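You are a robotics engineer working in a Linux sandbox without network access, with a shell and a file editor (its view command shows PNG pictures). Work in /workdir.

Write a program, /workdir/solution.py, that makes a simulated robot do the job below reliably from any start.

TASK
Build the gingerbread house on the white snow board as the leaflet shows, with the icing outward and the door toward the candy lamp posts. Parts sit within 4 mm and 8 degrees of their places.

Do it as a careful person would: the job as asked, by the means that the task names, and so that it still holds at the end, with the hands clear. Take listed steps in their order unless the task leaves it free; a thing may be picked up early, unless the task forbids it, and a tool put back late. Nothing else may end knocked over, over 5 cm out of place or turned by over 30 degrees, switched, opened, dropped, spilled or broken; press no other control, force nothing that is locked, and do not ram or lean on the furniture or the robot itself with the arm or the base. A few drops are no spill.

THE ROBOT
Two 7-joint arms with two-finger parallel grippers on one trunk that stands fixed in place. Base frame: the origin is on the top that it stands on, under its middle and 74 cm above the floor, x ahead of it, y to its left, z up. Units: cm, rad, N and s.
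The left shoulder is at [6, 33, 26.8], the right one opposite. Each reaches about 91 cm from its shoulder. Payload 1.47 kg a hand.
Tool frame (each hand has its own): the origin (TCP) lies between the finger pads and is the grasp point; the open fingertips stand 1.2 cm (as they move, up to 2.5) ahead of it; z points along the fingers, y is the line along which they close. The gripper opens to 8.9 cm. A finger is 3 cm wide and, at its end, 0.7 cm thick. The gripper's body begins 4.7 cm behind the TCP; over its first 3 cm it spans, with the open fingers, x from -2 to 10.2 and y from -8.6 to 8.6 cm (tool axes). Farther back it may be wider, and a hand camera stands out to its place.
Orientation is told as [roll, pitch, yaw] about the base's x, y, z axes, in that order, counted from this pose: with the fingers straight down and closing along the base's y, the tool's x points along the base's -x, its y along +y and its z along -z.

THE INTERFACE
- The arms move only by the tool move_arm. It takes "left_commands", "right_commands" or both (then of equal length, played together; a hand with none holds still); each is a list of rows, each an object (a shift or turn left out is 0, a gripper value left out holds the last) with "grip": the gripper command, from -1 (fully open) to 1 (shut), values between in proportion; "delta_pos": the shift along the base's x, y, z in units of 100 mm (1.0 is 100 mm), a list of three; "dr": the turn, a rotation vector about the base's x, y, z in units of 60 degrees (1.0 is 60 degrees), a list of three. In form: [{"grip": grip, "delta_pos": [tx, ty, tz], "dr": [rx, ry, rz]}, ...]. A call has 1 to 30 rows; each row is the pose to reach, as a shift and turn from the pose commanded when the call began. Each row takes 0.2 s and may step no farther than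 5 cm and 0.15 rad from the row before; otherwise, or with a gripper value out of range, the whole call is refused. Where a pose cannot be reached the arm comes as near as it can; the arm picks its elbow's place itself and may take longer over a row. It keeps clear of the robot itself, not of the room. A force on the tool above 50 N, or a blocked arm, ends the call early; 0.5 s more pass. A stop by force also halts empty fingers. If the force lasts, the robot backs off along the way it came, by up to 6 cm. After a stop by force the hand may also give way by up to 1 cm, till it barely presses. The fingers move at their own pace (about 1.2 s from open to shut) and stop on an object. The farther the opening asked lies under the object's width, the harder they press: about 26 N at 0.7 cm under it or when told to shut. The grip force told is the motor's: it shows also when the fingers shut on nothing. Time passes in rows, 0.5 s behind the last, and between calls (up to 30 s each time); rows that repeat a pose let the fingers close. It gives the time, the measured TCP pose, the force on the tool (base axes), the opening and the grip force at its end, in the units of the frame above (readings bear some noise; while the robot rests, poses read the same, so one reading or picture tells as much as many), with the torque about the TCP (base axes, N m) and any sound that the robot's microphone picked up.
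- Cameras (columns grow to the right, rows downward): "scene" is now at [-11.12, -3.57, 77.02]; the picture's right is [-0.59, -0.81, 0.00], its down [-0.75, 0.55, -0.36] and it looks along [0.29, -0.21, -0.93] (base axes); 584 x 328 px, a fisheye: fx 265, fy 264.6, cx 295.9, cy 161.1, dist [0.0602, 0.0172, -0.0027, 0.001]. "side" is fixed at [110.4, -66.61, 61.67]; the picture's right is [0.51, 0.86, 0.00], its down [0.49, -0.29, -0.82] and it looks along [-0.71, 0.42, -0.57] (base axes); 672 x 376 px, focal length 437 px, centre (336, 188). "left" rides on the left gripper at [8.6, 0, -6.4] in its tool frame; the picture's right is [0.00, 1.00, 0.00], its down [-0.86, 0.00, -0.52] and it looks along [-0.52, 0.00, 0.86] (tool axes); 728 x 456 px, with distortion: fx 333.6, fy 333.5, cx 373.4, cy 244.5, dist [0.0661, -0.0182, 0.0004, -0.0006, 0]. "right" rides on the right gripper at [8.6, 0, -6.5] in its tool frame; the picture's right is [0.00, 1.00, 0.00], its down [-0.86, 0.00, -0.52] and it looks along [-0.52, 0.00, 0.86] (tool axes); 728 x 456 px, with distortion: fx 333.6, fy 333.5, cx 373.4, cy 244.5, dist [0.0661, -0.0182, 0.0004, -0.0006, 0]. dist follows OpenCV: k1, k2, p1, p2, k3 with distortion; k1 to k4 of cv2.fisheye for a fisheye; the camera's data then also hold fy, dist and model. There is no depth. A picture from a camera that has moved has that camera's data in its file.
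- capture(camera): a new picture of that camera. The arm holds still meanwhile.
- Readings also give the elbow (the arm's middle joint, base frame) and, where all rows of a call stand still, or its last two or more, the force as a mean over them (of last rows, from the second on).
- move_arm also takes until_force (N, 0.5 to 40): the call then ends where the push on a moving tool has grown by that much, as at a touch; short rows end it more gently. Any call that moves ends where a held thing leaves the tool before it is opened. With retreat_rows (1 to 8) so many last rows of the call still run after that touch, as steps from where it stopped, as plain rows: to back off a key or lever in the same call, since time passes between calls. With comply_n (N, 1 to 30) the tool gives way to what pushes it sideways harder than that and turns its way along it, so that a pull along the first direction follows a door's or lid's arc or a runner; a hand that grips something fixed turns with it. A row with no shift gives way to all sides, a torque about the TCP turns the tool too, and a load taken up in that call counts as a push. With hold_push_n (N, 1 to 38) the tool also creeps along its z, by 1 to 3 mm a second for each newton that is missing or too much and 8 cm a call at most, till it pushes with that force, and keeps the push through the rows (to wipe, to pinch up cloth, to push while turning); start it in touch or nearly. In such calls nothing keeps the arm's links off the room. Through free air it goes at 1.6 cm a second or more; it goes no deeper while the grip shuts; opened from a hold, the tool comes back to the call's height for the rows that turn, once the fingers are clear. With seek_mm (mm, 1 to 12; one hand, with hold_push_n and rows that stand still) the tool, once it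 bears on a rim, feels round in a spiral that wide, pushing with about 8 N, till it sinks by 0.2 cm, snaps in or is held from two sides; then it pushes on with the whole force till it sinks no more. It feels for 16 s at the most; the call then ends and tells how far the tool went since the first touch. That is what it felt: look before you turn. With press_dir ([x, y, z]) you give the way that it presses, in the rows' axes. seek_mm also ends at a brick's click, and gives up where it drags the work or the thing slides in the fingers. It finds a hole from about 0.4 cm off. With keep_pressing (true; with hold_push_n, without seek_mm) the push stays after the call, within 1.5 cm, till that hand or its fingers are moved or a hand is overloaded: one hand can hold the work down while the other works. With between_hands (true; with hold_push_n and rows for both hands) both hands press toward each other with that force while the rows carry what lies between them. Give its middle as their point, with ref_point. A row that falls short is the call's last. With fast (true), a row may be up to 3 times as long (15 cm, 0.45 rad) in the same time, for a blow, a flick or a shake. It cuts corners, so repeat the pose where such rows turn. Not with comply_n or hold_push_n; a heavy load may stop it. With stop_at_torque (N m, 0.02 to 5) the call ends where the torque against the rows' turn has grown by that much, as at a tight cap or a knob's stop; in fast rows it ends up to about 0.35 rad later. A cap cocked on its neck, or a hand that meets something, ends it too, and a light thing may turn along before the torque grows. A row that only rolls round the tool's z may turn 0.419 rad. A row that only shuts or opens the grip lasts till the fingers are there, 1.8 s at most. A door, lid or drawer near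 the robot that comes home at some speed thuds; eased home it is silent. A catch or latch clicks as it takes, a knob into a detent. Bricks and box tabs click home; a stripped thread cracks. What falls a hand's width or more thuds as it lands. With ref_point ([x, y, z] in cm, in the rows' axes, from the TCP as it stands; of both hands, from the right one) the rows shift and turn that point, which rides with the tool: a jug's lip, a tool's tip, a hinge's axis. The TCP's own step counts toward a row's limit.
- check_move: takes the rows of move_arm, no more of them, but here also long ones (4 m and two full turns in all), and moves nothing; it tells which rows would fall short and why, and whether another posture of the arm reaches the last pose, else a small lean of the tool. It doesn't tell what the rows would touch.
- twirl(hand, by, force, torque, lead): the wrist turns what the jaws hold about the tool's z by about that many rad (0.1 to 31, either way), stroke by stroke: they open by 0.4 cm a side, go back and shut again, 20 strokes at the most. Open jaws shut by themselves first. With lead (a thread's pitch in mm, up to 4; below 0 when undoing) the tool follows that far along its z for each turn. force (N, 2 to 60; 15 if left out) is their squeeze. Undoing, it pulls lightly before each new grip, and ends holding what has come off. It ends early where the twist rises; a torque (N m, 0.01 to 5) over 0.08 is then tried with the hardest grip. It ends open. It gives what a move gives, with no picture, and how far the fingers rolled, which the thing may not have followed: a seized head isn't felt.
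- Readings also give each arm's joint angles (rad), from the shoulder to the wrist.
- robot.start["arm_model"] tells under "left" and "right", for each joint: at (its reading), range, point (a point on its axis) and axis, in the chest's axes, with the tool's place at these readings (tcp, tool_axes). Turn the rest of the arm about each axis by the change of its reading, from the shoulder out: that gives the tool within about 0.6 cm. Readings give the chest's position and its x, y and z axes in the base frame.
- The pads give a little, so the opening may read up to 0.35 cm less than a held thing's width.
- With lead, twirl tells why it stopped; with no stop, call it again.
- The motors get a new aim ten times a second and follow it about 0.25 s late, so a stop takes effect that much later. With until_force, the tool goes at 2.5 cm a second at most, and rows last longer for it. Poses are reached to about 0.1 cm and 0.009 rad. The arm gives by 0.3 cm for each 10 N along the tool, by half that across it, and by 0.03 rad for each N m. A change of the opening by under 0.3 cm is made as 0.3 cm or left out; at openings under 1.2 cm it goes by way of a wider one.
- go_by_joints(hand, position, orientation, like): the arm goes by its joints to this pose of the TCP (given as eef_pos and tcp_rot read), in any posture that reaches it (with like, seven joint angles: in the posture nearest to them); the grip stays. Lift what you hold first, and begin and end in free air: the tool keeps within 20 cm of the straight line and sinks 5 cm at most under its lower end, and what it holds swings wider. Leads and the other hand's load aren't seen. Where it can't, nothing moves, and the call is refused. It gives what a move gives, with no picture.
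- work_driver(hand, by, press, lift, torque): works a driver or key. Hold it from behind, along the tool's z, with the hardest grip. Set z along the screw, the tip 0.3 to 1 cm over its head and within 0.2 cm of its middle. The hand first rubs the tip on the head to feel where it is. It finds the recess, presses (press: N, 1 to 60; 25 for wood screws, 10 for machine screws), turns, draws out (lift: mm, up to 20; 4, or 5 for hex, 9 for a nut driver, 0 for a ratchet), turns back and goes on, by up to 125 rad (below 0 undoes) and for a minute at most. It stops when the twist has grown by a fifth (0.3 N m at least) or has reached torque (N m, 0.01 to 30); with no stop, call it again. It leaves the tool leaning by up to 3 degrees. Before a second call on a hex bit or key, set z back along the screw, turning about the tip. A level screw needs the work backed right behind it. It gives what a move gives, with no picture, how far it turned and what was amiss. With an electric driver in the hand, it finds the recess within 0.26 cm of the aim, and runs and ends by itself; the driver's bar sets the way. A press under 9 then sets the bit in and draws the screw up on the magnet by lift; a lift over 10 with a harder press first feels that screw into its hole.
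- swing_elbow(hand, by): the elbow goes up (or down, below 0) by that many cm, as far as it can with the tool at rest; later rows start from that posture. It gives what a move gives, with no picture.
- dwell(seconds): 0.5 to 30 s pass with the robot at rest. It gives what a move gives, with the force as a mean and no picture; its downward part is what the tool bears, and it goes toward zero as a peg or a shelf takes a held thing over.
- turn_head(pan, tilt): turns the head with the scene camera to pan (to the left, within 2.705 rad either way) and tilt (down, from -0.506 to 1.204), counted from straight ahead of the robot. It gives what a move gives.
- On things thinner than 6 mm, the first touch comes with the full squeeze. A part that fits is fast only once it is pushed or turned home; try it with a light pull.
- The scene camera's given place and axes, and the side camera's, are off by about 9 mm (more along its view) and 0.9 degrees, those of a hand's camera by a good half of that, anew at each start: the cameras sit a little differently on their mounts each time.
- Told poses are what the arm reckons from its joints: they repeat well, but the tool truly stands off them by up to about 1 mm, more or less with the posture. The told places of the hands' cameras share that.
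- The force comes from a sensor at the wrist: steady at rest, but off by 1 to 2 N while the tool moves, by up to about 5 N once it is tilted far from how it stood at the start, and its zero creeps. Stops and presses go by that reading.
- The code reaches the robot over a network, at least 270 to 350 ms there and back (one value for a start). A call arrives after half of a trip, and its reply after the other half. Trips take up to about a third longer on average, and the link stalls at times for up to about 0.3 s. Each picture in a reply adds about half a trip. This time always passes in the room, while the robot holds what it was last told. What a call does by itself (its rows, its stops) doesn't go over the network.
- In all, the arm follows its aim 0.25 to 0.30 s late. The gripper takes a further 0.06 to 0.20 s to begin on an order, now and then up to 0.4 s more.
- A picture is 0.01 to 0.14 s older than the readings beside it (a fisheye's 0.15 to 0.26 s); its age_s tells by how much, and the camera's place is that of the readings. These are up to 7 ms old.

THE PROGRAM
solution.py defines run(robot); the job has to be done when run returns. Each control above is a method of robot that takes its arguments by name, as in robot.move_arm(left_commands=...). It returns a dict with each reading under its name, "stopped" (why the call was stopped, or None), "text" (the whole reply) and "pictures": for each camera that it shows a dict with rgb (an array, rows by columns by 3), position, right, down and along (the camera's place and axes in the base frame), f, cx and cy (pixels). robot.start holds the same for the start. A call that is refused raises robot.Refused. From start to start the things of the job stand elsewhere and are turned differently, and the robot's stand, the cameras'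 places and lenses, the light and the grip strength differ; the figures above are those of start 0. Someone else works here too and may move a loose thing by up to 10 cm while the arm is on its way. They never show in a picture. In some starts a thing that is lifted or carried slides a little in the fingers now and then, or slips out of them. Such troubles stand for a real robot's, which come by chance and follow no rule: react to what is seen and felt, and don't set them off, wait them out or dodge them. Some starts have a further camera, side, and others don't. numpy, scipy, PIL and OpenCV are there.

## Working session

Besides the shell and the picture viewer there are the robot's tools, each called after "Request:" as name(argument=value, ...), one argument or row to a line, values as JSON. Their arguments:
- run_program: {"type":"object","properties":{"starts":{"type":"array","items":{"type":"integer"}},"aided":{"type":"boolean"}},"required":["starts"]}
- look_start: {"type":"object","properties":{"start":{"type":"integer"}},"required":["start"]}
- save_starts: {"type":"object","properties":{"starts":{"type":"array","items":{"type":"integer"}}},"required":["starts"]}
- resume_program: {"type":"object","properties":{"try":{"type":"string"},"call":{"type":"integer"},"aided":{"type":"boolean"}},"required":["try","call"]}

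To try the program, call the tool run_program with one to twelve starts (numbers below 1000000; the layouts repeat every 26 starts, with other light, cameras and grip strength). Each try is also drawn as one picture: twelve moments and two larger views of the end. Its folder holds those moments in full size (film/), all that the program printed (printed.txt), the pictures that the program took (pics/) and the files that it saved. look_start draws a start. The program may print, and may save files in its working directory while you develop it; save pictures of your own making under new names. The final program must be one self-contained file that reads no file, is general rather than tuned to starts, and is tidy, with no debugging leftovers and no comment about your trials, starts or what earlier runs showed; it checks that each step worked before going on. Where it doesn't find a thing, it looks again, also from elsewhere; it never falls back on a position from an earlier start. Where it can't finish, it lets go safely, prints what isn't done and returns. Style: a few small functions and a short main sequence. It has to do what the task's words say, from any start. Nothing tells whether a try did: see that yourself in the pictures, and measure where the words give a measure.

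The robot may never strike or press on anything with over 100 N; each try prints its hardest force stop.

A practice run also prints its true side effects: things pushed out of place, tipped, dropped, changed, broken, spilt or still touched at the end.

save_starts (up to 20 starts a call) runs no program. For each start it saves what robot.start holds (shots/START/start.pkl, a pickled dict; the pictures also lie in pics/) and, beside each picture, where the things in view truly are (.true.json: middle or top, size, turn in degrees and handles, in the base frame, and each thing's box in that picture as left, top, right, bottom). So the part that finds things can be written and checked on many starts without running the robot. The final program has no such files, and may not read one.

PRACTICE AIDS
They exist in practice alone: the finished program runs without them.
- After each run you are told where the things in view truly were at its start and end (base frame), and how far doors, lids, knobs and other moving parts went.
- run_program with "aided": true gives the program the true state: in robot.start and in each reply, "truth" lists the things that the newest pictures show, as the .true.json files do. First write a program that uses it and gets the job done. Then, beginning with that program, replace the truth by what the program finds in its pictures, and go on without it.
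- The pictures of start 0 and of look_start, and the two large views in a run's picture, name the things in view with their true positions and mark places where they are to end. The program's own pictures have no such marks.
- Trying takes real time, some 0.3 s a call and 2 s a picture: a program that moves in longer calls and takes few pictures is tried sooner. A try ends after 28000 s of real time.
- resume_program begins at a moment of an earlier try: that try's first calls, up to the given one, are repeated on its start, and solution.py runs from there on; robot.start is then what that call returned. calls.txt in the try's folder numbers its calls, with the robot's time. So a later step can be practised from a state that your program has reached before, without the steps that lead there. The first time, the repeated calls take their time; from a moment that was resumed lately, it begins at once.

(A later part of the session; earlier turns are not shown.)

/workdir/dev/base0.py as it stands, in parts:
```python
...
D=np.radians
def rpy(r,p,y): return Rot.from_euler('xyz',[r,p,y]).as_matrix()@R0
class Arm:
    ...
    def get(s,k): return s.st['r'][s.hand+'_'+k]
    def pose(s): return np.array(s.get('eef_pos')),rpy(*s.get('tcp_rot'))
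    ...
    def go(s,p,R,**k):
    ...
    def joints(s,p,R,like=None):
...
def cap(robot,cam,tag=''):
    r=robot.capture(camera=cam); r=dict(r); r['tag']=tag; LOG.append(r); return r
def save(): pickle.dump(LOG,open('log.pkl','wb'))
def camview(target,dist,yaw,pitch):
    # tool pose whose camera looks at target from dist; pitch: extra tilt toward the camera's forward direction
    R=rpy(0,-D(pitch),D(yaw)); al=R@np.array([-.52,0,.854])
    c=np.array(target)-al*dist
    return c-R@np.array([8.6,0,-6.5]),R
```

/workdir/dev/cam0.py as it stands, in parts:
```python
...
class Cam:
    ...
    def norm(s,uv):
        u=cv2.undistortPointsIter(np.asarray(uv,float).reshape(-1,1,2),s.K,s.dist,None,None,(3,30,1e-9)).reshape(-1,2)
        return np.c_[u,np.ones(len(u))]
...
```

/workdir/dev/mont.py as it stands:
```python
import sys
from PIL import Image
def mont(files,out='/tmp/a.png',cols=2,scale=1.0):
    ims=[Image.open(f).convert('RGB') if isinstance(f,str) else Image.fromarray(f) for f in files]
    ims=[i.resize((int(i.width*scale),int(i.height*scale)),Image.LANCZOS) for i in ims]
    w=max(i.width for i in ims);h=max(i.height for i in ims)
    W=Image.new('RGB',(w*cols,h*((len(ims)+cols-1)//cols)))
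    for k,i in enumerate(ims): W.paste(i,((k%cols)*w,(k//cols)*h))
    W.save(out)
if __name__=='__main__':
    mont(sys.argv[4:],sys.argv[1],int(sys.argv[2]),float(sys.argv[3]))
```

View /tmp/a.png

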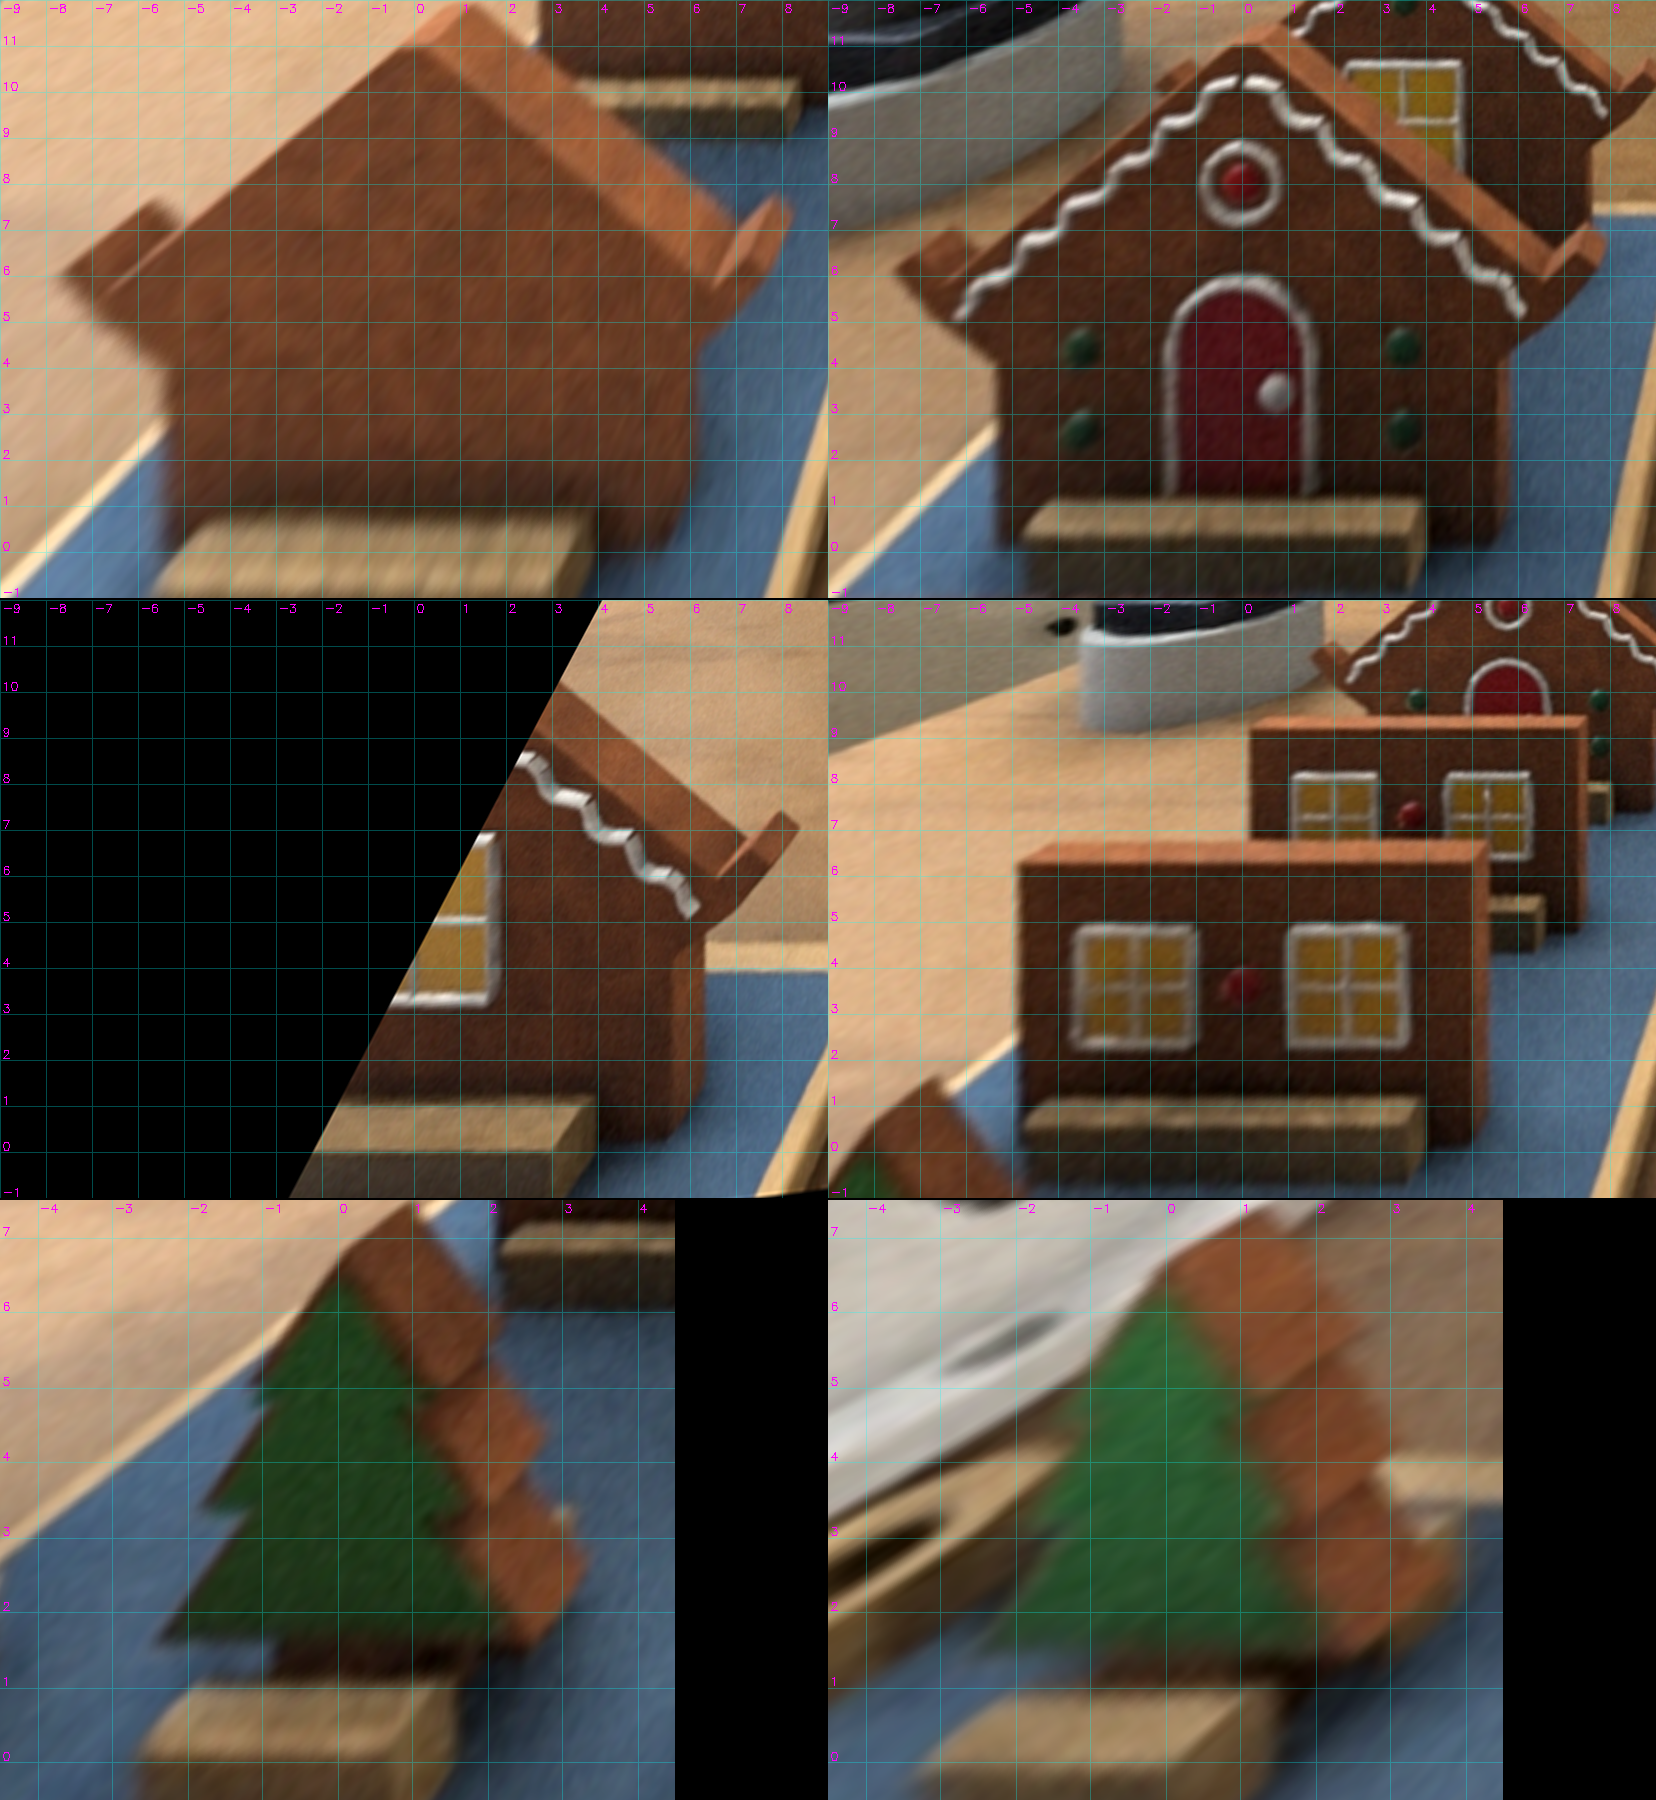

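```bash
cd /workdir; cat > dev/exp1.py <<'E'
def T(p,R): M=np.eye(4); M[:3,:3]=R; M[:3,3]=p; return M
def Rz(d): return Rot.from_euler('z',d,degrees=True).as_matrix()
def Ry(d): return Rot.from_euler('y',d,degrees=True).as_matrix()
def g(w): return float(np.clip(1-2*w/8.9,-1,1))
def run(robot):
    st={'r':robot.start}
    L=Arm(robot,'left',st); A=Arm(robot,'right',st)
    def truth(tag):
        r=cap(robot,'side',tag); return r['truth']
    def find(tr,n): return sorted([t for t in tr if n in t['name']],key=lambda t:-t['centre'][1])
    def show(tr,n):
        print('   TRUE',[(t['name'][-8:],t['centre'],t['yaw'],t['tilt']) for t in tr if n in t['name']])
    def grip(w):
        r=robot.move_arm(right_commands=[{'grip':g(w)}]); st['r']=r; print('grip',w,r['right_grip_width'],r['right_finger_force'],r['right_contact_force'],r['stopped'])
    def fine(p,R):
        for i in range(3):
            A.go(p,R); pp,Q=A.pose()
            if np.linalg.norm(pp-p)<.03 and np.linalg.norm(Rot.from_matrix(Q@R.T).as_rotvec())<.003: break
    def turn(p,R):
        p0,Q=A.pose(); q7=A.get('joint angles')[6]
        rv=Rot.from_matrix(R@Q.T).as_rotvec()
        if abs(rv[2])>1.2:
            y0=np.arctan2(-Q[1,0],-Q[0,0]); y1=np.arctan2(-R[1,0],-R[0,0]); daz=np.arctan2(p[1]+33,p[0]-6)-np.arctan2(p0[1]+33,p0[0]-6)
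            d=min([y1-y0+k*2*np.pi for k in (-1,0,1)],key=lambda d:abs(q7+daz-d))
            A.go((p0+p)/2,Rot.from_rotvec([0,0,d/2]).as_matrix()@Q)
        A.go(p,R)
    p,R=L.pose(); L.go([p[0],p[1],40],R); L.go([30,30,42],R)
    p,R=A.pose(); A.go([p[0],p[1],35],R)
    A.joints([45,-25,32],rpy(0,0,D(90)),[.2,0,0,1.8,0,1.2,1.77])
    for yaw,pt,d in ((90,-20,28),(170,-5,26),(260,-10,26)):
        A.go(*camview([50,-19,1],d,yaw,pt)); cap(robot,'right','board')
    up=np.array([0,0,1.])
    for name,h,dy,pyaw,pitch,loc in (('window gable',10,180,360,0,(0,7.9)),('door gable',10,0,180,0,(0,-2.9)),('side wall',6.3,90,180,10,(5.15,2.5)),('side wall',6.3,-90,180,15,(-5.15,2.5))):
        tr=truth('pre '+name); t=[t for t in find(tr,name) if t['centre'][0]<34][0]
        R=rpy(0,-D(pitch),D(pyaw+t['yaw'])); p=np.array([*t['centre'][:2],1+h])
        turn(np.array([*p[:2],22]),R); grip(2.4); cap(robot,'right','hover '+name)
        tr=truth('hover '+name); t=[t for t in find(tr,name) if t['centre'][0]<34][0]; show(tr,'')
        R=rpy(0,-D(pitch),D(pyaw+t['yaw'])); p=np.array([*t['centre'][:2],1+h])
        fine(p+up*5,R); A.go(p,R,until_force=6); fine(p,R); grip(0); cap(robot,'right','grasp '+name)
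        O=T([*t['centre'][:2],1],Rz(t['yaw'])); G=np.linalg.inv(O)@T(*A.pose())
        A.go(p+up*(12.5),R); cap(robot,'right','lift '+name); tr=truth('lift'); show(tr,name)
        b=find(tr,'snow')[0]; B=T([*b['centre'][:2],1],Rz(b['yaw'])); P=B@T([*loc,0],Rz(dy))@G
        turn(P[:3,3]+up*12.5,P[:3,:3]); cap(robot,'right','carried '+name)
        tr=truth('carried'); show(tr,name); show(tr,'snow')
        b=find(tr,'snow')[0]; B=T([*b['centre'][:2],1],Rz(b['yaw'])); P=B@T([*loc,0],Rz(dy))@G
        p,R=P[:3,3],P[:3,:3]; print('goal',(B@T([*loc,0],Rz(dy)))[:3,3])
        if 'side' in name: fine(p+up*7,R); cap(robot,'right','high '+name)
        A.go(p+up*2,R,until_force=4,step=.5); fine(p+up*2,R); cap(robot,'right','above '+name)
        A.go(p-up*.1,R,until_force=4,step=.15); cap(robot,'right','in '+name); show(truth('in'),name)
        grip(2.0); pp,Q=A.pose(); A.go(pp+up*10,Q); cap(robot,'right','done '+name); show(truth('done'),name)
    for side in (1,-1):
        tr=truth('pre roof'); t=[t for t in find(tr,'gingerbread roof') if t['centre'][2]<4][-1]
        R=rpy(0,D(15),D(180+t['yaw']-90)); p=np.array([*t['centre'][:2],1.7+.45])-R[:,2]*2.45
        turn(np.array([p[0]-6,p[1],22]),R); grip(4); A.go(p+[-2,0,8],R); cap(robot,'right','hover roof')
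        tr=truth('pre roof'); t=[t for t in find(tr,'gingerbread roof') if t['centre'][2]<4][-1]; show(tr,'')
        R=rpy(0,D(15),D(180+t['yaw']-90)); p=np.array([*t['centre'][:2],1.7+.55])-R[:,2]*2.45
        A.go(p+up*3,R); A.go(p,R,until_force=5,step=.5); grip(0); cap(robot,'right','grasp roof')
        O=T([*t['centre'][:2],1],Rz(t['yaw'])); G=np.linalg.inv(O)@T(*A.pose())
        A.go(p+[-1,0,4],R); A.go([p[0]-6,p[1],22],R); cap(robot,'right','lift roof'); tr=truth('lift'); show(tr,'d roof')
        b=find(tr,'snow')[0]; B=T([*b['centre'][:2],1],Rz(b['yaw']))
        S=B@T([0,2.5,11],Ry(40*side))@T([4.3*side,0,0],np.eye(3)); P=S@T([0,0,0],Rz(0))@G
        p,R=P[:3,3],P[:3,:3]; n=S[:3,2]
        turn(p+n*6+up*5,R); cap(robot,'right','carried roof'); show(truth('carried'),'d roof')
        fine(p+n*2,R); cap(robot,'right','above roof')
        A.go(p-n*.4,R,until_force=3,step=.15); cap(robot,'right','in roof'); show(truth('in'),'d roof'); print('goal',S[:3,3]+n*1.25)
        grip(4); pp,Q=A.pose(); A.go(pp-Q[:,2]*8,Q); cap(robot,'right','done roof'); show(truth('done'),'d roof')
        A.go([50,-20,28],rpy(0,0,D(90)))
    tr=truth('pre stick'); t=find(tr,'stick')[0]
    R=rpy(0,D(0),D(180+t['yaw']-90)); p=np.array([*t['centre'][:2],1.5])-R[:,2]*2.45
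    turn(np.array([p[0]-3,p[1],22]),R); grip(3); A.go(p+up*8,R); cap(robot,'right','hover stick')
    tr=truth('pre stick'); t=find(tr,'stick')[0]; show(tr,'')
    R=rpy(0,D(0),D(180+t['yaw']-90)); p=np.array([*t['centre'][:2],1.9])-R[:,2]*2.45
    A.go(p+up*3,R); A.go(p,R,until_force=5,step=.5); grip(0); cap(robot,'right','grasp stick')
    O=T(t['centre'],Rz(t['yaw'])); G=np.linalg.inv(O)@T(*A.pose())
    A.go([p[0],p[1],10],R);A.go([p[0]-4,p[1],22],R); cap(robot,'right','lift stick'); tr=truth('lift'); show(tr,'stick')
    b=find(tr,'snow')[0]; B=T([*b['centre'][:2],1],Rz(b['yaw'])); P=B@T([0,2.5,11.6],np.eye(3))@G
    p,R=P[:3,3],P[:3,:3]; turn(p+up*6,R); fine(p+up*2,R); cap(robot,'right','above stick')
    A.go(p-up*.4,R,until_force=2,step=.15); cap(robot,'right','in stick'); show(truth('in'),'stick')
    grip(2.5); pp,Q=A.pose(); A.go(pp+up*8,Q); cap(robot,'right','done stick'); show(truth('done'),'')
    A.go(*camview([50,-19,6],24,90,25)); cap(robot,'right','house')
    A.go(*camview([50,-19,6],26,170,5)); cap(robot,'right','house')
    A.go(*camview([50,-19,6],26,250,0)); cap(robot,'right','house')
_run=run
def run(robot):
    try: _run(robot)
    except Exception as e:
        import traceback; traceback.print_exc()
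    save()
E
cat dev/base0.py dev/exp1.py > solution.py
```

```text
(no output)
```

Request:
run_program(
  starts=[1],
  aided=true,
)

```text
start 1: the program ran to its end; ended at 324 s after 243 calls; force stops 0; side effects: gh roof broken; gh roof broken; picture: runs/005_start1/film.png
truly, at the start (base frame, cm): white snow board middle [50.2, -21.2, 1.2], turned -2.0 degrees; gingerbread window gable middle [23.5, -6.8, 6.5], turned 0.0 degrees; gingerbread door gable middle [23.5, -12.4, 6.5], turned 0.0 degrees; gingerbread side wall middle [23.5, -18.0, 4.2], turned 0.0 degrees; gingerbread side wall middle [23.5, -23.6, 4.2], turned 0.0 degrees; gingerbread roof middle [72.5, -8.6, 2.3], turned 90.0 degrees; gingerbread roof middle [72.5, -20.2, 2.3], turned 90.0 degrees; peppermint ridge stick middle [72.5, -29.2, 2.3], turned 90.0 degrees; candy lamp post middle [11.4, -24.1, 2.8], turned 49.0 degrees; candy lamp post middle [29.6, -26.6, 3.8], turned 14.0 degrees; iced fir cookie middle [23.5, -29.2, 4.4], turned 0.0 degrees; gingerbread leaflet middle [42.4, 11.7, 13.3], turned 2.0 degrees; gingerbread rack middle [23.5, -18.0, 1.2], turned 0.0 degrees; roof board middle [72.5, -18.0, 1.1], turned 0.0 degrees
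truly, at the end (base frame, cm): white snow board middle [50.2, -21.2, 1.2], turned -2.0 degrees; gingerbread window gable middle [50.4, -13.3, 6.7], turned 178.0 degrees; gingerbread door gable middle [50.0, -24.2, 6.7], turned -2.0 degrees; gingerbread side wall middle [55.4, -18.9, 4.4], turned 88.0 degrees; gingerbread side wall middle [45.1, -18.6, 4.4], turned -92.0 degrees; gingerbread roof middle [45.8, -18.5, 10.4], turned -2.0 degrees; gingerbread roof middle [54.6, -18.9, 10.4], turned -2.0 degrees; peppermint ridge stick middle [50.3, -18.8, 12.8], turned -2.0 degrees; candy lamp post middle [11.4, -24.1, 2.8], turned 49.0 degrees; candy lamp post middle [29.6, -26.6, 3.8], turned 14.0 degrees; iced fir cookie middle [23.5, -29.2, 4.4], turned 0.0 degrees; roof board middle [72.5, -18.0, 1.1], turned 0.0 degrees; gingerbread leaflet middle [42.4, 11.7, 13.3], turned 2.0 degrees; gingerbread rack middle [23.5, -18.0, 1.2], turned 0.0 degrees
.2, 0.8] 296.4
   TRUE [('ge stick', [68.6, -29.3, 20.0], 90.0, 90)]
right go [ 59.4  -23.94  21.36] err [-0.02 -0.07 -0.03] [-0.003  0.     0.002] None [-0.223, 0.271, 0.438, 1.772, -0.127, 1.126, 1.056] [0.0, -0.1, -0.1] 299.8
right go [ 50.24 -18.66  20.68] err [0.   0.08 0.05] [0.    0.002 0.001] None [-0.12, 0.007, 0.436, 2.094, -0.003, 1.04, 1.922] [0.1, -0.4, 0.3] 301.9
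right go [ 50.24 -18.66  16.68] err [ 0.04 -0.03 -0.09] [ 0.     0.002 -0.007] None [-0.113, 0.063, 0.433, 2.159, -0.033, 0.925, 1.95] [0.0, -0.3, 0.3] 303.2
right go [ 50.24 -18.66  16.68] err [-0.08  0.03  0.09] [-0.003 -0.007  0.001] None [-0.112, 0.054, 0.435, 2.168, -0.037, 0.918, 1.946] [0.0, -0.5, 0.2] 304.3
right go [ 50.24 -18.66  16.68] err [ 0.02 -0.05  0.01] [0.    0.004 0.002] None [-0.115, 0.063, 0.433, 2.159, -0.031, 0.927, 1.939] [0.2, -0.1, 0.2] 305.3
right go [ 50.24 -18.66  14.28] err [ 0.06 -0.01  0.64] [0.    0.002 0.002] stopped in row 14 (right hand): the force on the tool changed by as much as was asked; the commanded pose now lies on the row's line, as far along as the tool got [-0.11, 0.091, 0.429, 2.182, -0.049, 0.878, 1.953] [0.3, 0.1, 0.8] 309.5
   TRUE [('ge stick', [50.3, -18.8, 12.9], -2.0, 90)]
grip 2.5 2.53 0.1 [-0.1, -0.1, 0.8] None
right go [ 50.3  -18.67  22.92] err [-0.03  0.02 -0.01] [0. 0. 0.] None [-0.11, -0.014, 0.421, 2.053, 0.007, 1.101, 1.911] [0.3, -0.4, 0.0] 313.3
   TRUE [('ow board', [50.2, -21.2, 1.2], -2.0, 0), ('ow gable', [50.4, -13.3, 6.7], 178.0, 0), ('or gable', [50.0, -24.2, 6.7], -2.0, 0), ('ide wall', [55.4, -18.9, 4.4], 88.0, 0), ('ide wall', [45.1, -18.6, 4.4], -92.0, 0), ('ead roof', [45.8, -18.5, 10.4], -2.0, 40), ('ead roof', [54.6, -18.9, 10.4], -2.0, 40), ('ge stick', [50.3, -18.8, 12.8], -2.0, 90), ('amp post', [11.4, -24.1, 2.8], 49.0, 0), ('amp post', [29.6, -26.6, 3.8], 14.0, 0), ('r cookie', [23.5, -29.2, 4.4], 0.0, 0), ('of board', [72.5, -18.0, 1.1], 0.0, 0), (' leaflet', [42.4, 11.7, 13.3], 2.0, 0), ('ead rack', [23.5, -18.0, 1.2], 0.0, 0)]
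right go [ 50.   -28.43  17.04] err [ 0.03 -0.01  0.07] [ 0.004 -0.005 -0.002] None [-0.278, 0.009, 0.192, 2.239, 0.527, 0.997, 1.171] [-1.1, -0.4, -0.5] 316.0
right go [ 56.17 -20.09  21.22] err [-0.   -0.02 -0.11] [-0.007  0.003 -0.002] None [-0.073, 0.251, 0.349, 1.775, -0.056, 1.213, 0.468] [-0.6, -0.1, 0.6] 319.7
right go [ 51.68 -14.38  21.7 ] err [-0.05  0.02  0.08] [0.004 0.006 0.004] None [-0.096, 0.103, 0.499, 1.963, -0.049, 1.094, -0.801] [-0.3, -0.4, -0.1] 323.5
```

```bash
cd /workdir/runs/005_start1; sed -e 's/stopped in row \([0-9]*\).*tool got/STOP\1/' printed.txt | awk '/grip 4 /{f=1} f' | cut -c1-230 | head -50; echo ......; sed -e 's/stopped in row \([0-9]*\).*tool got/STOP\1/' printed.txt | sed -n 9,36p | cut -c1-200
```

```text
grip 4 4.0 0.2 [0.1, -0.4, -0.6] None
right go [ 69.87 -20.2   12.52] err [0.03 0.06 0.03] [ 0.002 -0.002 -0.003] None [-0.215, 0.611, 0.513, 1.66, -0.511, 0.73, 0.534] [0.2, -0.6, -0.7] 205.4
   TRUE [('ow board', [50.2, -21.2, 1.2], -2.0, 0), ('ow gable', [50.5, -13.3, 6.7], 178.0, 0), ('or gable', [50.0, -24.2, 6.7], -2.0, 0), ('ide wall', [55.4, -18.9, 4.4], 88.0, 0), ('ide wall', [45.1, -18.6, 4.4], -92.0, 0), ('ea
right go [ 71.87 -20.2    7.62] err [ 0.03 -0.11  0.1 ] [-0.002 -0.003  0.003] None [-0.164, 0.742, 0.454, 1.581, -0.56, 0.674, 0.546] [0.5, -0.2, 0.4] 207.5
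right go [ 71.87 -20.2    4.62] err [ 0.02  0.04 -0.09] [-0.003 -0.001 -0.002] None [-0.136, 0.796, 0.415, 1.578, -0.586, 0.623, 0.576] [0.0, -0.3, -0.1] 209.7
grip 0 1.84 27.6 [0.1, -1.2, 0.9] None
right go [ 70.87 -20.2    8.62] err [-0.15 -0.03 -0.12] [ 0.003 -0.     0.006] None [-0.195, 0.702, 0.485, 1.634, -0.562, 0.672, 0.553] [0.7, -0.6, -1.3] 213.1
right go [ 65.87 -20.2   22.  ] err [0.05 0.08 0.03] [ 0.002  0.006 -0.003] None [-0.298, 0.365, 0.607, 1.737, -0.351, 0.874, 0.45] [0.6, -0.7, -1.4] 214.9
   TRUE [('ead roof', [72.5, -8.6, 2.3], 90.0, 0), ('ead roof', [66.6, -20.1, 19.7], 90.0, 0)]
right go [ 62.84 -19.27  21.81] err [ 0.04  0.02 -0.02] [-0.004 -0.005  0.005] None [-0.091, 0.323, 0.461, 1.737, -0.435, 1.023, 1.267] [0.9, -0.3, -1.0] 217.8
right go [ 59.76 -18.42  21.58] err [ 0.79 -0.27  0.07] [ 0.082 -0.187  0.234] None [0.278, 1.103, 0.284, 0.375, -0.401, 2.197, 1.609] [0.0, 0.1, 0.7] 220.3
   TRUE [('ead roof', [72.5, -8.6, 2.3], 90.0, 0), ('ead roof', [59.6, -19.4, 19.6], 14.0, 29)]
right go [ 57.19 -18.33  13.52] err [-0.22  0.   -0.02] [ 0.    -0.002  0.006] None [0.318, 1.182, -0.052, 0.504, -0.012, 2.194, 1.784] [0.0, 1.2, 1.1] 222.8
right go [ 57.19 -18.33  13.52] err [-0.22  0.01 -0.01] [ 0.    -0.002  0.006] None [0.318, 1.182, -0.051, 0.504, -0.014, 2.194, 1.784] [0.0, 1.1, 1.2] 223.8
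right go [ 57.19 -18.33  13.52] err [-0.18 -0.12 -0.05] [ 0.001 -0.002 -0.002] None [0.312, 1.192, -0.051, 0.487, -0.01, 2.203, 1.789] [-0.1, 0.9, 1.1] 225.1
right go [ 55.65 -18.28  11.68] err [0.49 0.04 0.5 ] [ 0.    -0.004 -0.002] STOP15 [0.326, 1.063, -0.051, 0.759, -0.007, 2.059, 1.799] [0.5, 1.2, 3.9] 229.3
   TRUE [('ead roof', [72.5, -8.6, 2.3], 90.0, 0), ('ead roof', [54.7, -18.9, 10.4], -2.0, 40)]
goal [ 54.38222829 -18.84452277  10.19356883]
grip 4 4.0 0.0 [-0.7, 1.2, 1.9] None
right go [ 61.19 -16.35  18.1 ] err [-4.21 -1.61 -4.96] [0. 0. 0.] None [0.314, 1.255, -0.037, 0.379, -0.016, 2.248, 1.799] [-0.2, 1.2, 1.9] 233.1
   TRUE [('ead roof', [72.5, -8.6, 2.3], 90.0, 0), ('ead roof', [54.6, -18.9, 10.4], -2.0, 40)]
right go [ 50 -20  28] err [ 0.   -0.06  0.06] [-0.     0.002  0.   ] None [0.353, -0.063, -0.065, 1.96, -0.005, 1.246, 1.861] [0.5, 0.0, 0.1] 237.1
right go [ 57.93 -14.33  25.03] err [-0.07  0.08 -0.17] [-0.003 -0.001 -0.002] None [0.354, 0.265, -0.005, 1.648, -0.003, 1.232, 1.136] [-0.2, 0.1, 0.0] 240.6
right go [65.87 -8.6  22.  ] err [0.07 0.01 0.11] [ 0.     0.005 -0.   ] None [0.347, 0.438, 0.086, 1.553, -0.175, 0.923, 0.51] [0.6, -0.5, -0.6] 242.9
grip 4 4.0 0.1 [0.2, -0.7, -0.5] None
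right go [69.87 -8.6  12.52] err [ 0.08 -0.05 -0.06] [-0.004 -0.     0.008] None [0.34, 0.665, 0.063, 1.482, -0.199, 0.763, 0.504] [0.7, -0.5, -0.3] 245.8
   TRUE [('ow board', [50.2, -21.2, 1.2], -2.0, 0), ('ow gable', [50.4, -13.3, 6.7], 178.0, 0), ('or gable', [50.0, -24.2, 6.7], -2.0, 0), ('ide wall', [55.4, -18.9, 4.4], 88.0, 0), ('ide wall', [45.1, -18.6, 4.4], -92.0, 0), ('ea
right go [71.87 -8.6   7.62] err [-0.05  0.01  0.06] [-0.004 -0.002 -0.001] None [0.34, 0.796, 0.051, 1.401, -0.204, 0.71, 0.51] [0.4, -0.6, -0.4] 248.8
right go [71.87 -8.6   4.62] err [-0.06  0.02  0.06] [ 0.003 -0.005 -0.001] None [0.34, 0.843, 0.045, 1.412, -0.208, 0.646, 0.518] [0.2, -0.4, -0.3] 251.0
grip 0 1.79 28.0 [0.4, -0.2, -0.2] None
right go [70.87 -8.6   8.62] err [-0.01  0.03 -0.15] [-0.     0.011  0.   ] None [0.34, 0.757, 0.054, 1.438, -0.197, 0.721, 0.51] [0.4, -0.2, -1.0] 254.3
right go [65.87 -8.6  22.  ] err [-0.04 -0.02  0.  ] [-0.002 -0.007 -0.001] None [0.36, 0.426, 0.073, 1.576, -0.18, 0.902, 0.517] [0.2, -0.7, -1.7] 256.1
   TRUE [('ead roof', [66.6, -8.7, 19.8], 90.0, 0), ('ead roof', [54.6, -18.9, 10.4], -2.0, 40)]
right go [ 53.32 -13.15  21.83] err [-0.05  0.03  0.1 ] [ 0.002 -0.004  0.   ] None [0.534, 0.113, -0.035, 1.958, -0.304, 1.038, 1.545] [0.9, -0.1, -0.6] 259.5
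right go [ 40.82 -17.68  21.65] err [ 0.12 -0.02  0.07] [-0.001  0.003  0.002] None [0.435, -0.497, 0.246, 2.704, -0.846, 0.745, 2.964] [1.5, -0.3, -1.3] 262.2
   TRUE [('ead roof', [42.4, -18.5, 19.8], -2.0, 40), ('ead roof', [54.6, -18.9, 10.4], -2.0, 40)]
right go [ 43.38 -17.77  13.59] err [-0.04  0.04 -0.02] [ 0.002 -0.006 -0.001] None [-0.508, -0.459, 1.091, 2.738, -0.819, 0.316, 3.074] [1.1, -1.0, -1.8] 264.6
right go [ 43.38 -17.77  13.59] err [ 0.01 -0.04  0.02] [-0.     0.007  0.001] None [-0.518, -0.464, 1.101, 2.737, -0.763, 0.316, 3.018] [1.3, -0.4, -1.4] 265.6
right go [ 43.38 -17.77  13.59] err [ 0.02 -0.05 -0.04] [ 0.001 -0.003 -0.   ] None [-0.541, -0.49, 1.127, 2.747, -0.744, 0.291, 3.018] [0.9, -0.4, -1.4] 266.7
right go [ 44.93 -17.82  11.75] err [-0.52  0.09  0.56] [ 0.001 -0.003  0.001] STOP13 [-0.749, -0.616, 1.375, 2.758, -0.368, 0.164, 2.759] [0.9, -0.7, -1.6] 270.4
   TRUE [('ead roof', [45.9, -18.6, 10.5], -2.0, 40), ('ead roof', [54.6, -18.9, 10.4], -2.0, 40)]
goal [ 46.1922692  -18.5585231   10.19356883]
grip 4 4.0 0.1 [1.1, -0.8, -0.9] None
right go [ 39.48 -15.46  18.2 ] err [-0.   -0.   -0.01] [0. 0. 0.] None [-0.225, -0.721, 1.026, 2.782, -0.187, 0.476, 2.623] [1.5, -0.9, -1.2] 274.3
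   TRUE [('ead roof', [45.8, -18.5, 10.4], -2.0, 40), ('ead roof', [54.6, -18.9, 10.4], -2.0, 40)]
right go [ 50 -20  28] err [0.02 0.02 0.04] [-0.004  0.005  0.   ] None [-0.194, -0.066, 0.469, 1.953, 0.028, 1.253, 1.836] [-0.2, -0.2, 0.2] 277.6
right go [ 59.76 -24.59  25.02] err [-0.   -0.07 -0.05] [0.003 0.003 0.002] None [-0.229, 0.262, 0.438, 1.677, -0.12, 1.234, 1.019] [0.1, -0.4, 0.0] 280.3
right go [ 69.5 -29.2  22. ] err [0.   0.02 0.  ] [-0.002 -0.002 -0.   ] None [-0.243, 0.644, 0.466, 1.225, -0.283, 1.333, 0.208] [0.0, -0.2, 0.3] 282.8
grip 3 3.01 0.1 [-0.1, -0.3, 0.2] None
right go [ 72.5  -29.2   11.95] err [ 0.   -0.02  0.01] [-0.002 -0.002  0.   ] None [-0.195, 0.834, 0.41, 1.192, -0.328, 1.178, 0.218] [-0.1, -0.3, 0.2] 286.0
......
right go [23.5 -6.8 22. ] err [ 0.06  0.01 -0.01] [-0.007  0.002 -0.002] None [0.539, -0.565, 0.391, 2.543, 0.223, 1.147, -2.36] [-0.1, -0.1, 0.2] 25.8
grip 2.4 2.4 0.1 [0.0, -0.1, 0.1] None
   TRUE [('ow board', [50.2, -21.2, 1.2], -2.0, 0), ('ow gable', [23.5, -6.8, 6.5], 0.0, 0), ('or gable', [23.5, -12.4, 6.5], 0.0, 0), ('ide wall', [23.5, -18.0, 4.2], 0.0, 0), ('ide wall', [23.5, -23
right go [23.5 -6.8 16. ] err [0.   0.04 0.02] [-0.002  0.004  0.004] None [0.525, -0.49, 0.449, 2.665, 0.257, 0.942, -2.372] [-0.1, -0.1, -0.1] 30.2
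right go [23.5 -6.8 16. ] err [-0.02  0.05  0.04] [ 0.007 -0.002  0.003] None [0.529, -0.499, 0.445, 2.674, 0.262, 0.934, -2.375] [0.0, -0.2, 0.3] 31.1
right go [23.5 -6.8 16. ] err [ 0.02 -0.09 -0.06] [ 0.     0.002 -0.005] None [0.524, -0.492, 0.447, 2.672, 0.258, 0.939, -2.368] [0.0, 0.1, -0.1] 32.1
right go [23.5 -6.8 11. ] err [-0.03  0.    0.  ] [-0.005 -0.002  0.002] None [0.52, -0.37, 0.49, 2.742, 0.246, 0.747, -2.346] [0.2, -0.1, 0.0] 35.0
right go [23.5 -6.8 11. ] err [-0.03 -0.01  0.02] [-0.004 -0.002  0.002] None [0.52, -0.37, 0.489, 2.742, 0.248, 0.747, -2.346] [0.3, 0.0, 0.1] 36.0
right go [23.5 -6.8 11. ] err [0.02 0.05 0.  ] [0.007 0.002 0.002] None [0.525, -0.372, 0.48, 2.747, 0.26, 0.738, -2.36] [0.2, -0.1, 0.5] 37.0
right go [23.5 -6.8 11. ] err [0.04 0.06 0.04] [-0.004 -0.003  0.002] None [0.518, -0.367, 0.49, 2.74, 0.244, 0.745, -2.344] [0.1, -0.2, 0.6] 38.0
grip 0 0.61 27.2 [0.1, -0.1, 0.1] None
right go [23.5 -6.8 23.5] err [ 0.07 -0.04  0.06] [ 0.005  0.002 -0.007] None [0.52, -0.593, 0.391, 2.515, 0.236, 1.192, -2.374] [-0.1, 0.0, -0.4] 42.0
   TRUE [('ow gable', [23.6, -6.9, 19.1], 0.0, 0)]
right go [ 37.04 -10.07  23.52] err [ 0.01  0.05 -0.07] [-0.002  0.003  0.004] None [0.033, -0.335, 0.55, 2.311, 0.19, 1.126, -1.08] [-0.2, -0.2, -0.5] 46.6
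right go [ 50.51 -13.3   23.48] err [-0.03 -0.04  0.03] [0.001 0.002 0.001] None [-0.169, 0.065, 0.597, 1.958, -0.033, 1.133, 0.473] [0.1, 0.0, 0.0] 50.3
   TRUE [('ow gable', [50.5, -13.4, 19.0], 178.0, 0)]
   TRUE [('ow board', [50.2, -21.2, 1.2], -2.0, 0)]
goal [ 50.47570602 -13.30481247   1.        ]
right go [ 50.51 -13.3   12.98] err [ 0.    0.05 -0.06] [-0.004 -0.004 -0.006] None [-0.127, 0.211, 0.564, 2.121, -0.152, 0.845, 0.567] [0.1, -0.5, -0.4] 56.4
right go [ 50.51 -13.3   12.98] err [ 0.03 -0.    0.05] [0.001 0.003 0.001] None [-0.133, 0.213, 0.567, 2.114, -0.141, 0.855, 0.55] [-0.1, 0.4, -0.3] 57.4
right go [ 50.51 -13.3   12.98] err [-0.01 -0.04  0.02] [-0.001  0.003  0.001] None [-0.133, 0.211, 0.565, 2.117, -0.141, 0.853, 0.548] [-0.3, 0.3, -0.3] 58.5
right go [ 50.51 -13.3   12.98] err [-0.02 -0.01 -0.03] [ 0.003 -0.009  0.003] None [-0.133, 0.204, 0.567, 2.131, -0.141, 0.834, 0.548] [0.0, -0.2, -0.5] 59.5
right go [ 50.51 -13.3   10.88] err [ 0.04 -0.02  0.32] [ 0.002  0.001 -0.006] STOP14 [-0.176, 0.257, 0.613, 2.133, -0.194, 0.81, 0.593] [0.0, -0.2, 0.4] 63.7
   TRUE [('ow gable', [50.5, -13.3, 6.7], 178.0, 0)]
grip 2.0 2.0 0.0 [0.2, 0.0, -0.1] None
right go [ 50.56 -13.32  21.2 ] err [-0.09  0.07  0.04] [0. 0. 0.] None [-0.201, 0.089, 0.635, 2.002, -0.054, 1.07, 0.496] [-0.1, -0.3, 0.2] 67.8
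   TRUE [('ow gable', [50.5, -13.3, 6.7], 178.0, 0)]
right go [ 23.5 -12.4  22. ] err [ 0.03 -0.1  -0.13] [-0.002  0.003  0.001] None [0.154, -0.864, 0.581, 2.649, 0.449, 1.299, 0.428] [0.2, -0.3, -0.4] 71.7
```

View /workdir/runs/005_start1/film.png

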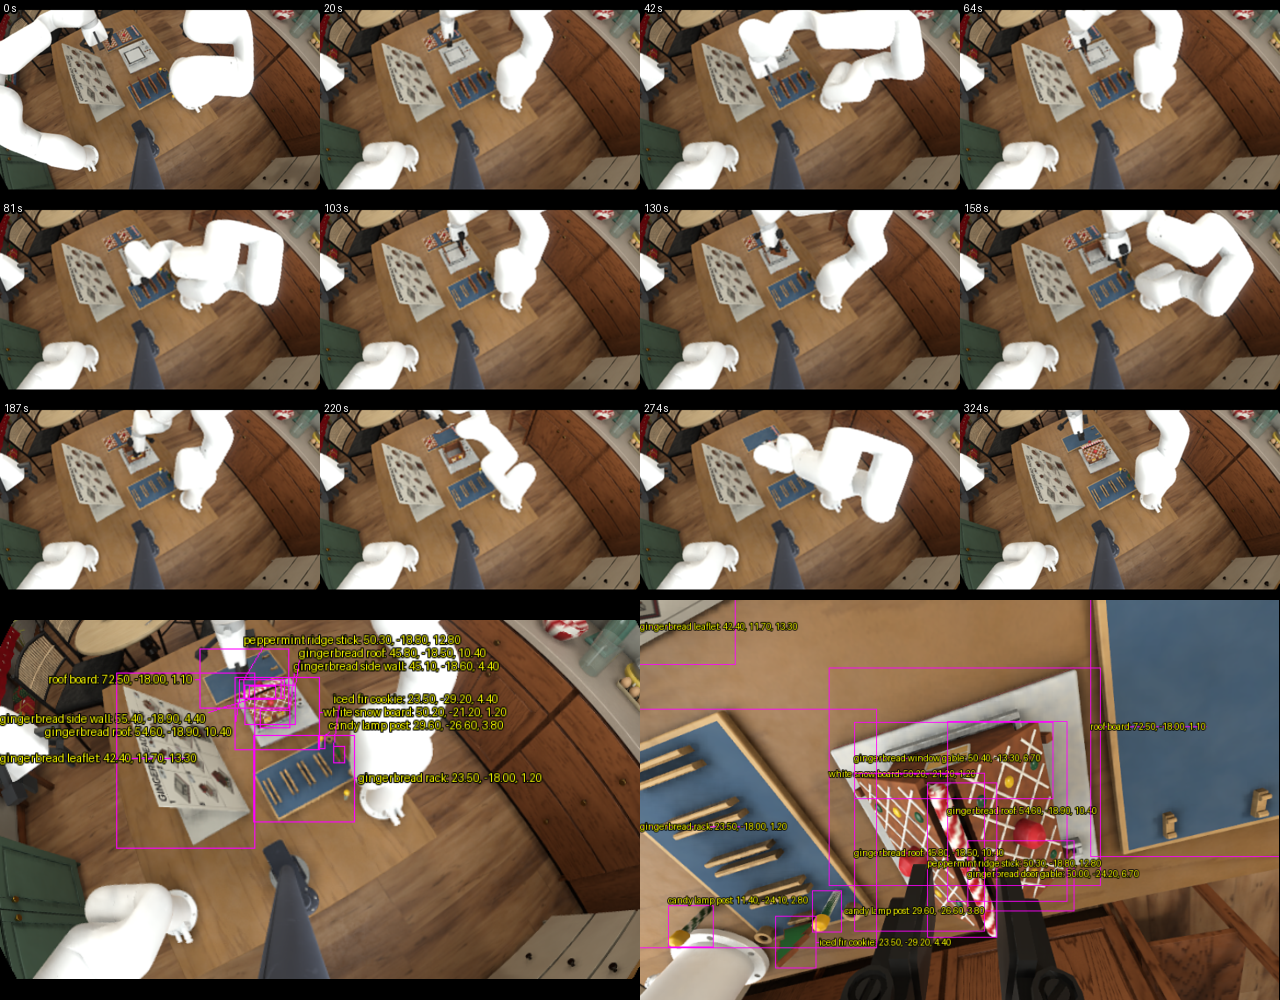

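```bash
cd /workdir/dev; python3 - <<'E'
import pickle
from mont import mont
L=[r for r in pickle.load(open('../runs/005_start1/log.pkl','rb')) if 'right' in r['pictures']]
print([(i,r['tag']) for i,r in enumerate(L)])
t=lambda n,k=0:[r for r in L if r['tag']==n][k]['pictures']['right']['rgb']
mont([t('hover window gable'),t('grasp window gable'),t('above window gable'),t('done door gable'),t('above side wall'),t('done side wall',1)],'/tmp/a.png')
mont([t('hover roof'),t('grasp roof'),t('above roof'),t('in roof',1),t('above stick'),t('house',0)],'/tmp/b.png')
E
```

```text
[(0, 'board'), (1, 'board'), (2, 'board'), (3, 'hover window gable'), (4, 'grasp window gable'), (5, 'lift window gable'), (6, 'carried window gable'), (7, 'above window gable'), (8, 'in window gable'), (9, 'done window gable'), (10, 'hover door gable'), (11, 'grasp door gable'), (12, 'lift door gable'), (13, 'carried door gable'), (14, 'above door gable'), (15, 'in door gable'), (16, 'done door gable'), (17, 'hover side wall'), (18, 'grasp side wall'), (19, 'lift side wall'), (20, 'carried side wall'), (21, 'high side wall'), (22, 'above side wall'), (23, 'in side wall'), (24, 'done side wall'), (25, 'hover side wall'), (26, 'grasp side wall'), (27, 'lift side wall'), (28, 'carried side wall'), (29, 'high side wall'), (30, 'above side wall'), (31, 'in side wall'), (32, 'done side wall'), (33, 'hover roof'), (34, 'grasp roof'), (35, 'lift roof'), (36, 'carried roof'), (37, 'above roof'), (38, 'in roof'), (39, 'done roof'), (40, 'hover roof'), (41, 'grasp roof'), (42, 'lift roof'), (43, 'carried roof'), (44, 'above roof'), (45, 'in roof'), (46, 'done roof'), (47, 'hover stick'), (48, 'grasp stick'), (49, 'lift stick'), (50, 'above stick'), (51, 'in stick'), (52, 'done stick'), (53, 'house'), (54, 'house'),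 (55, 'house')]
```

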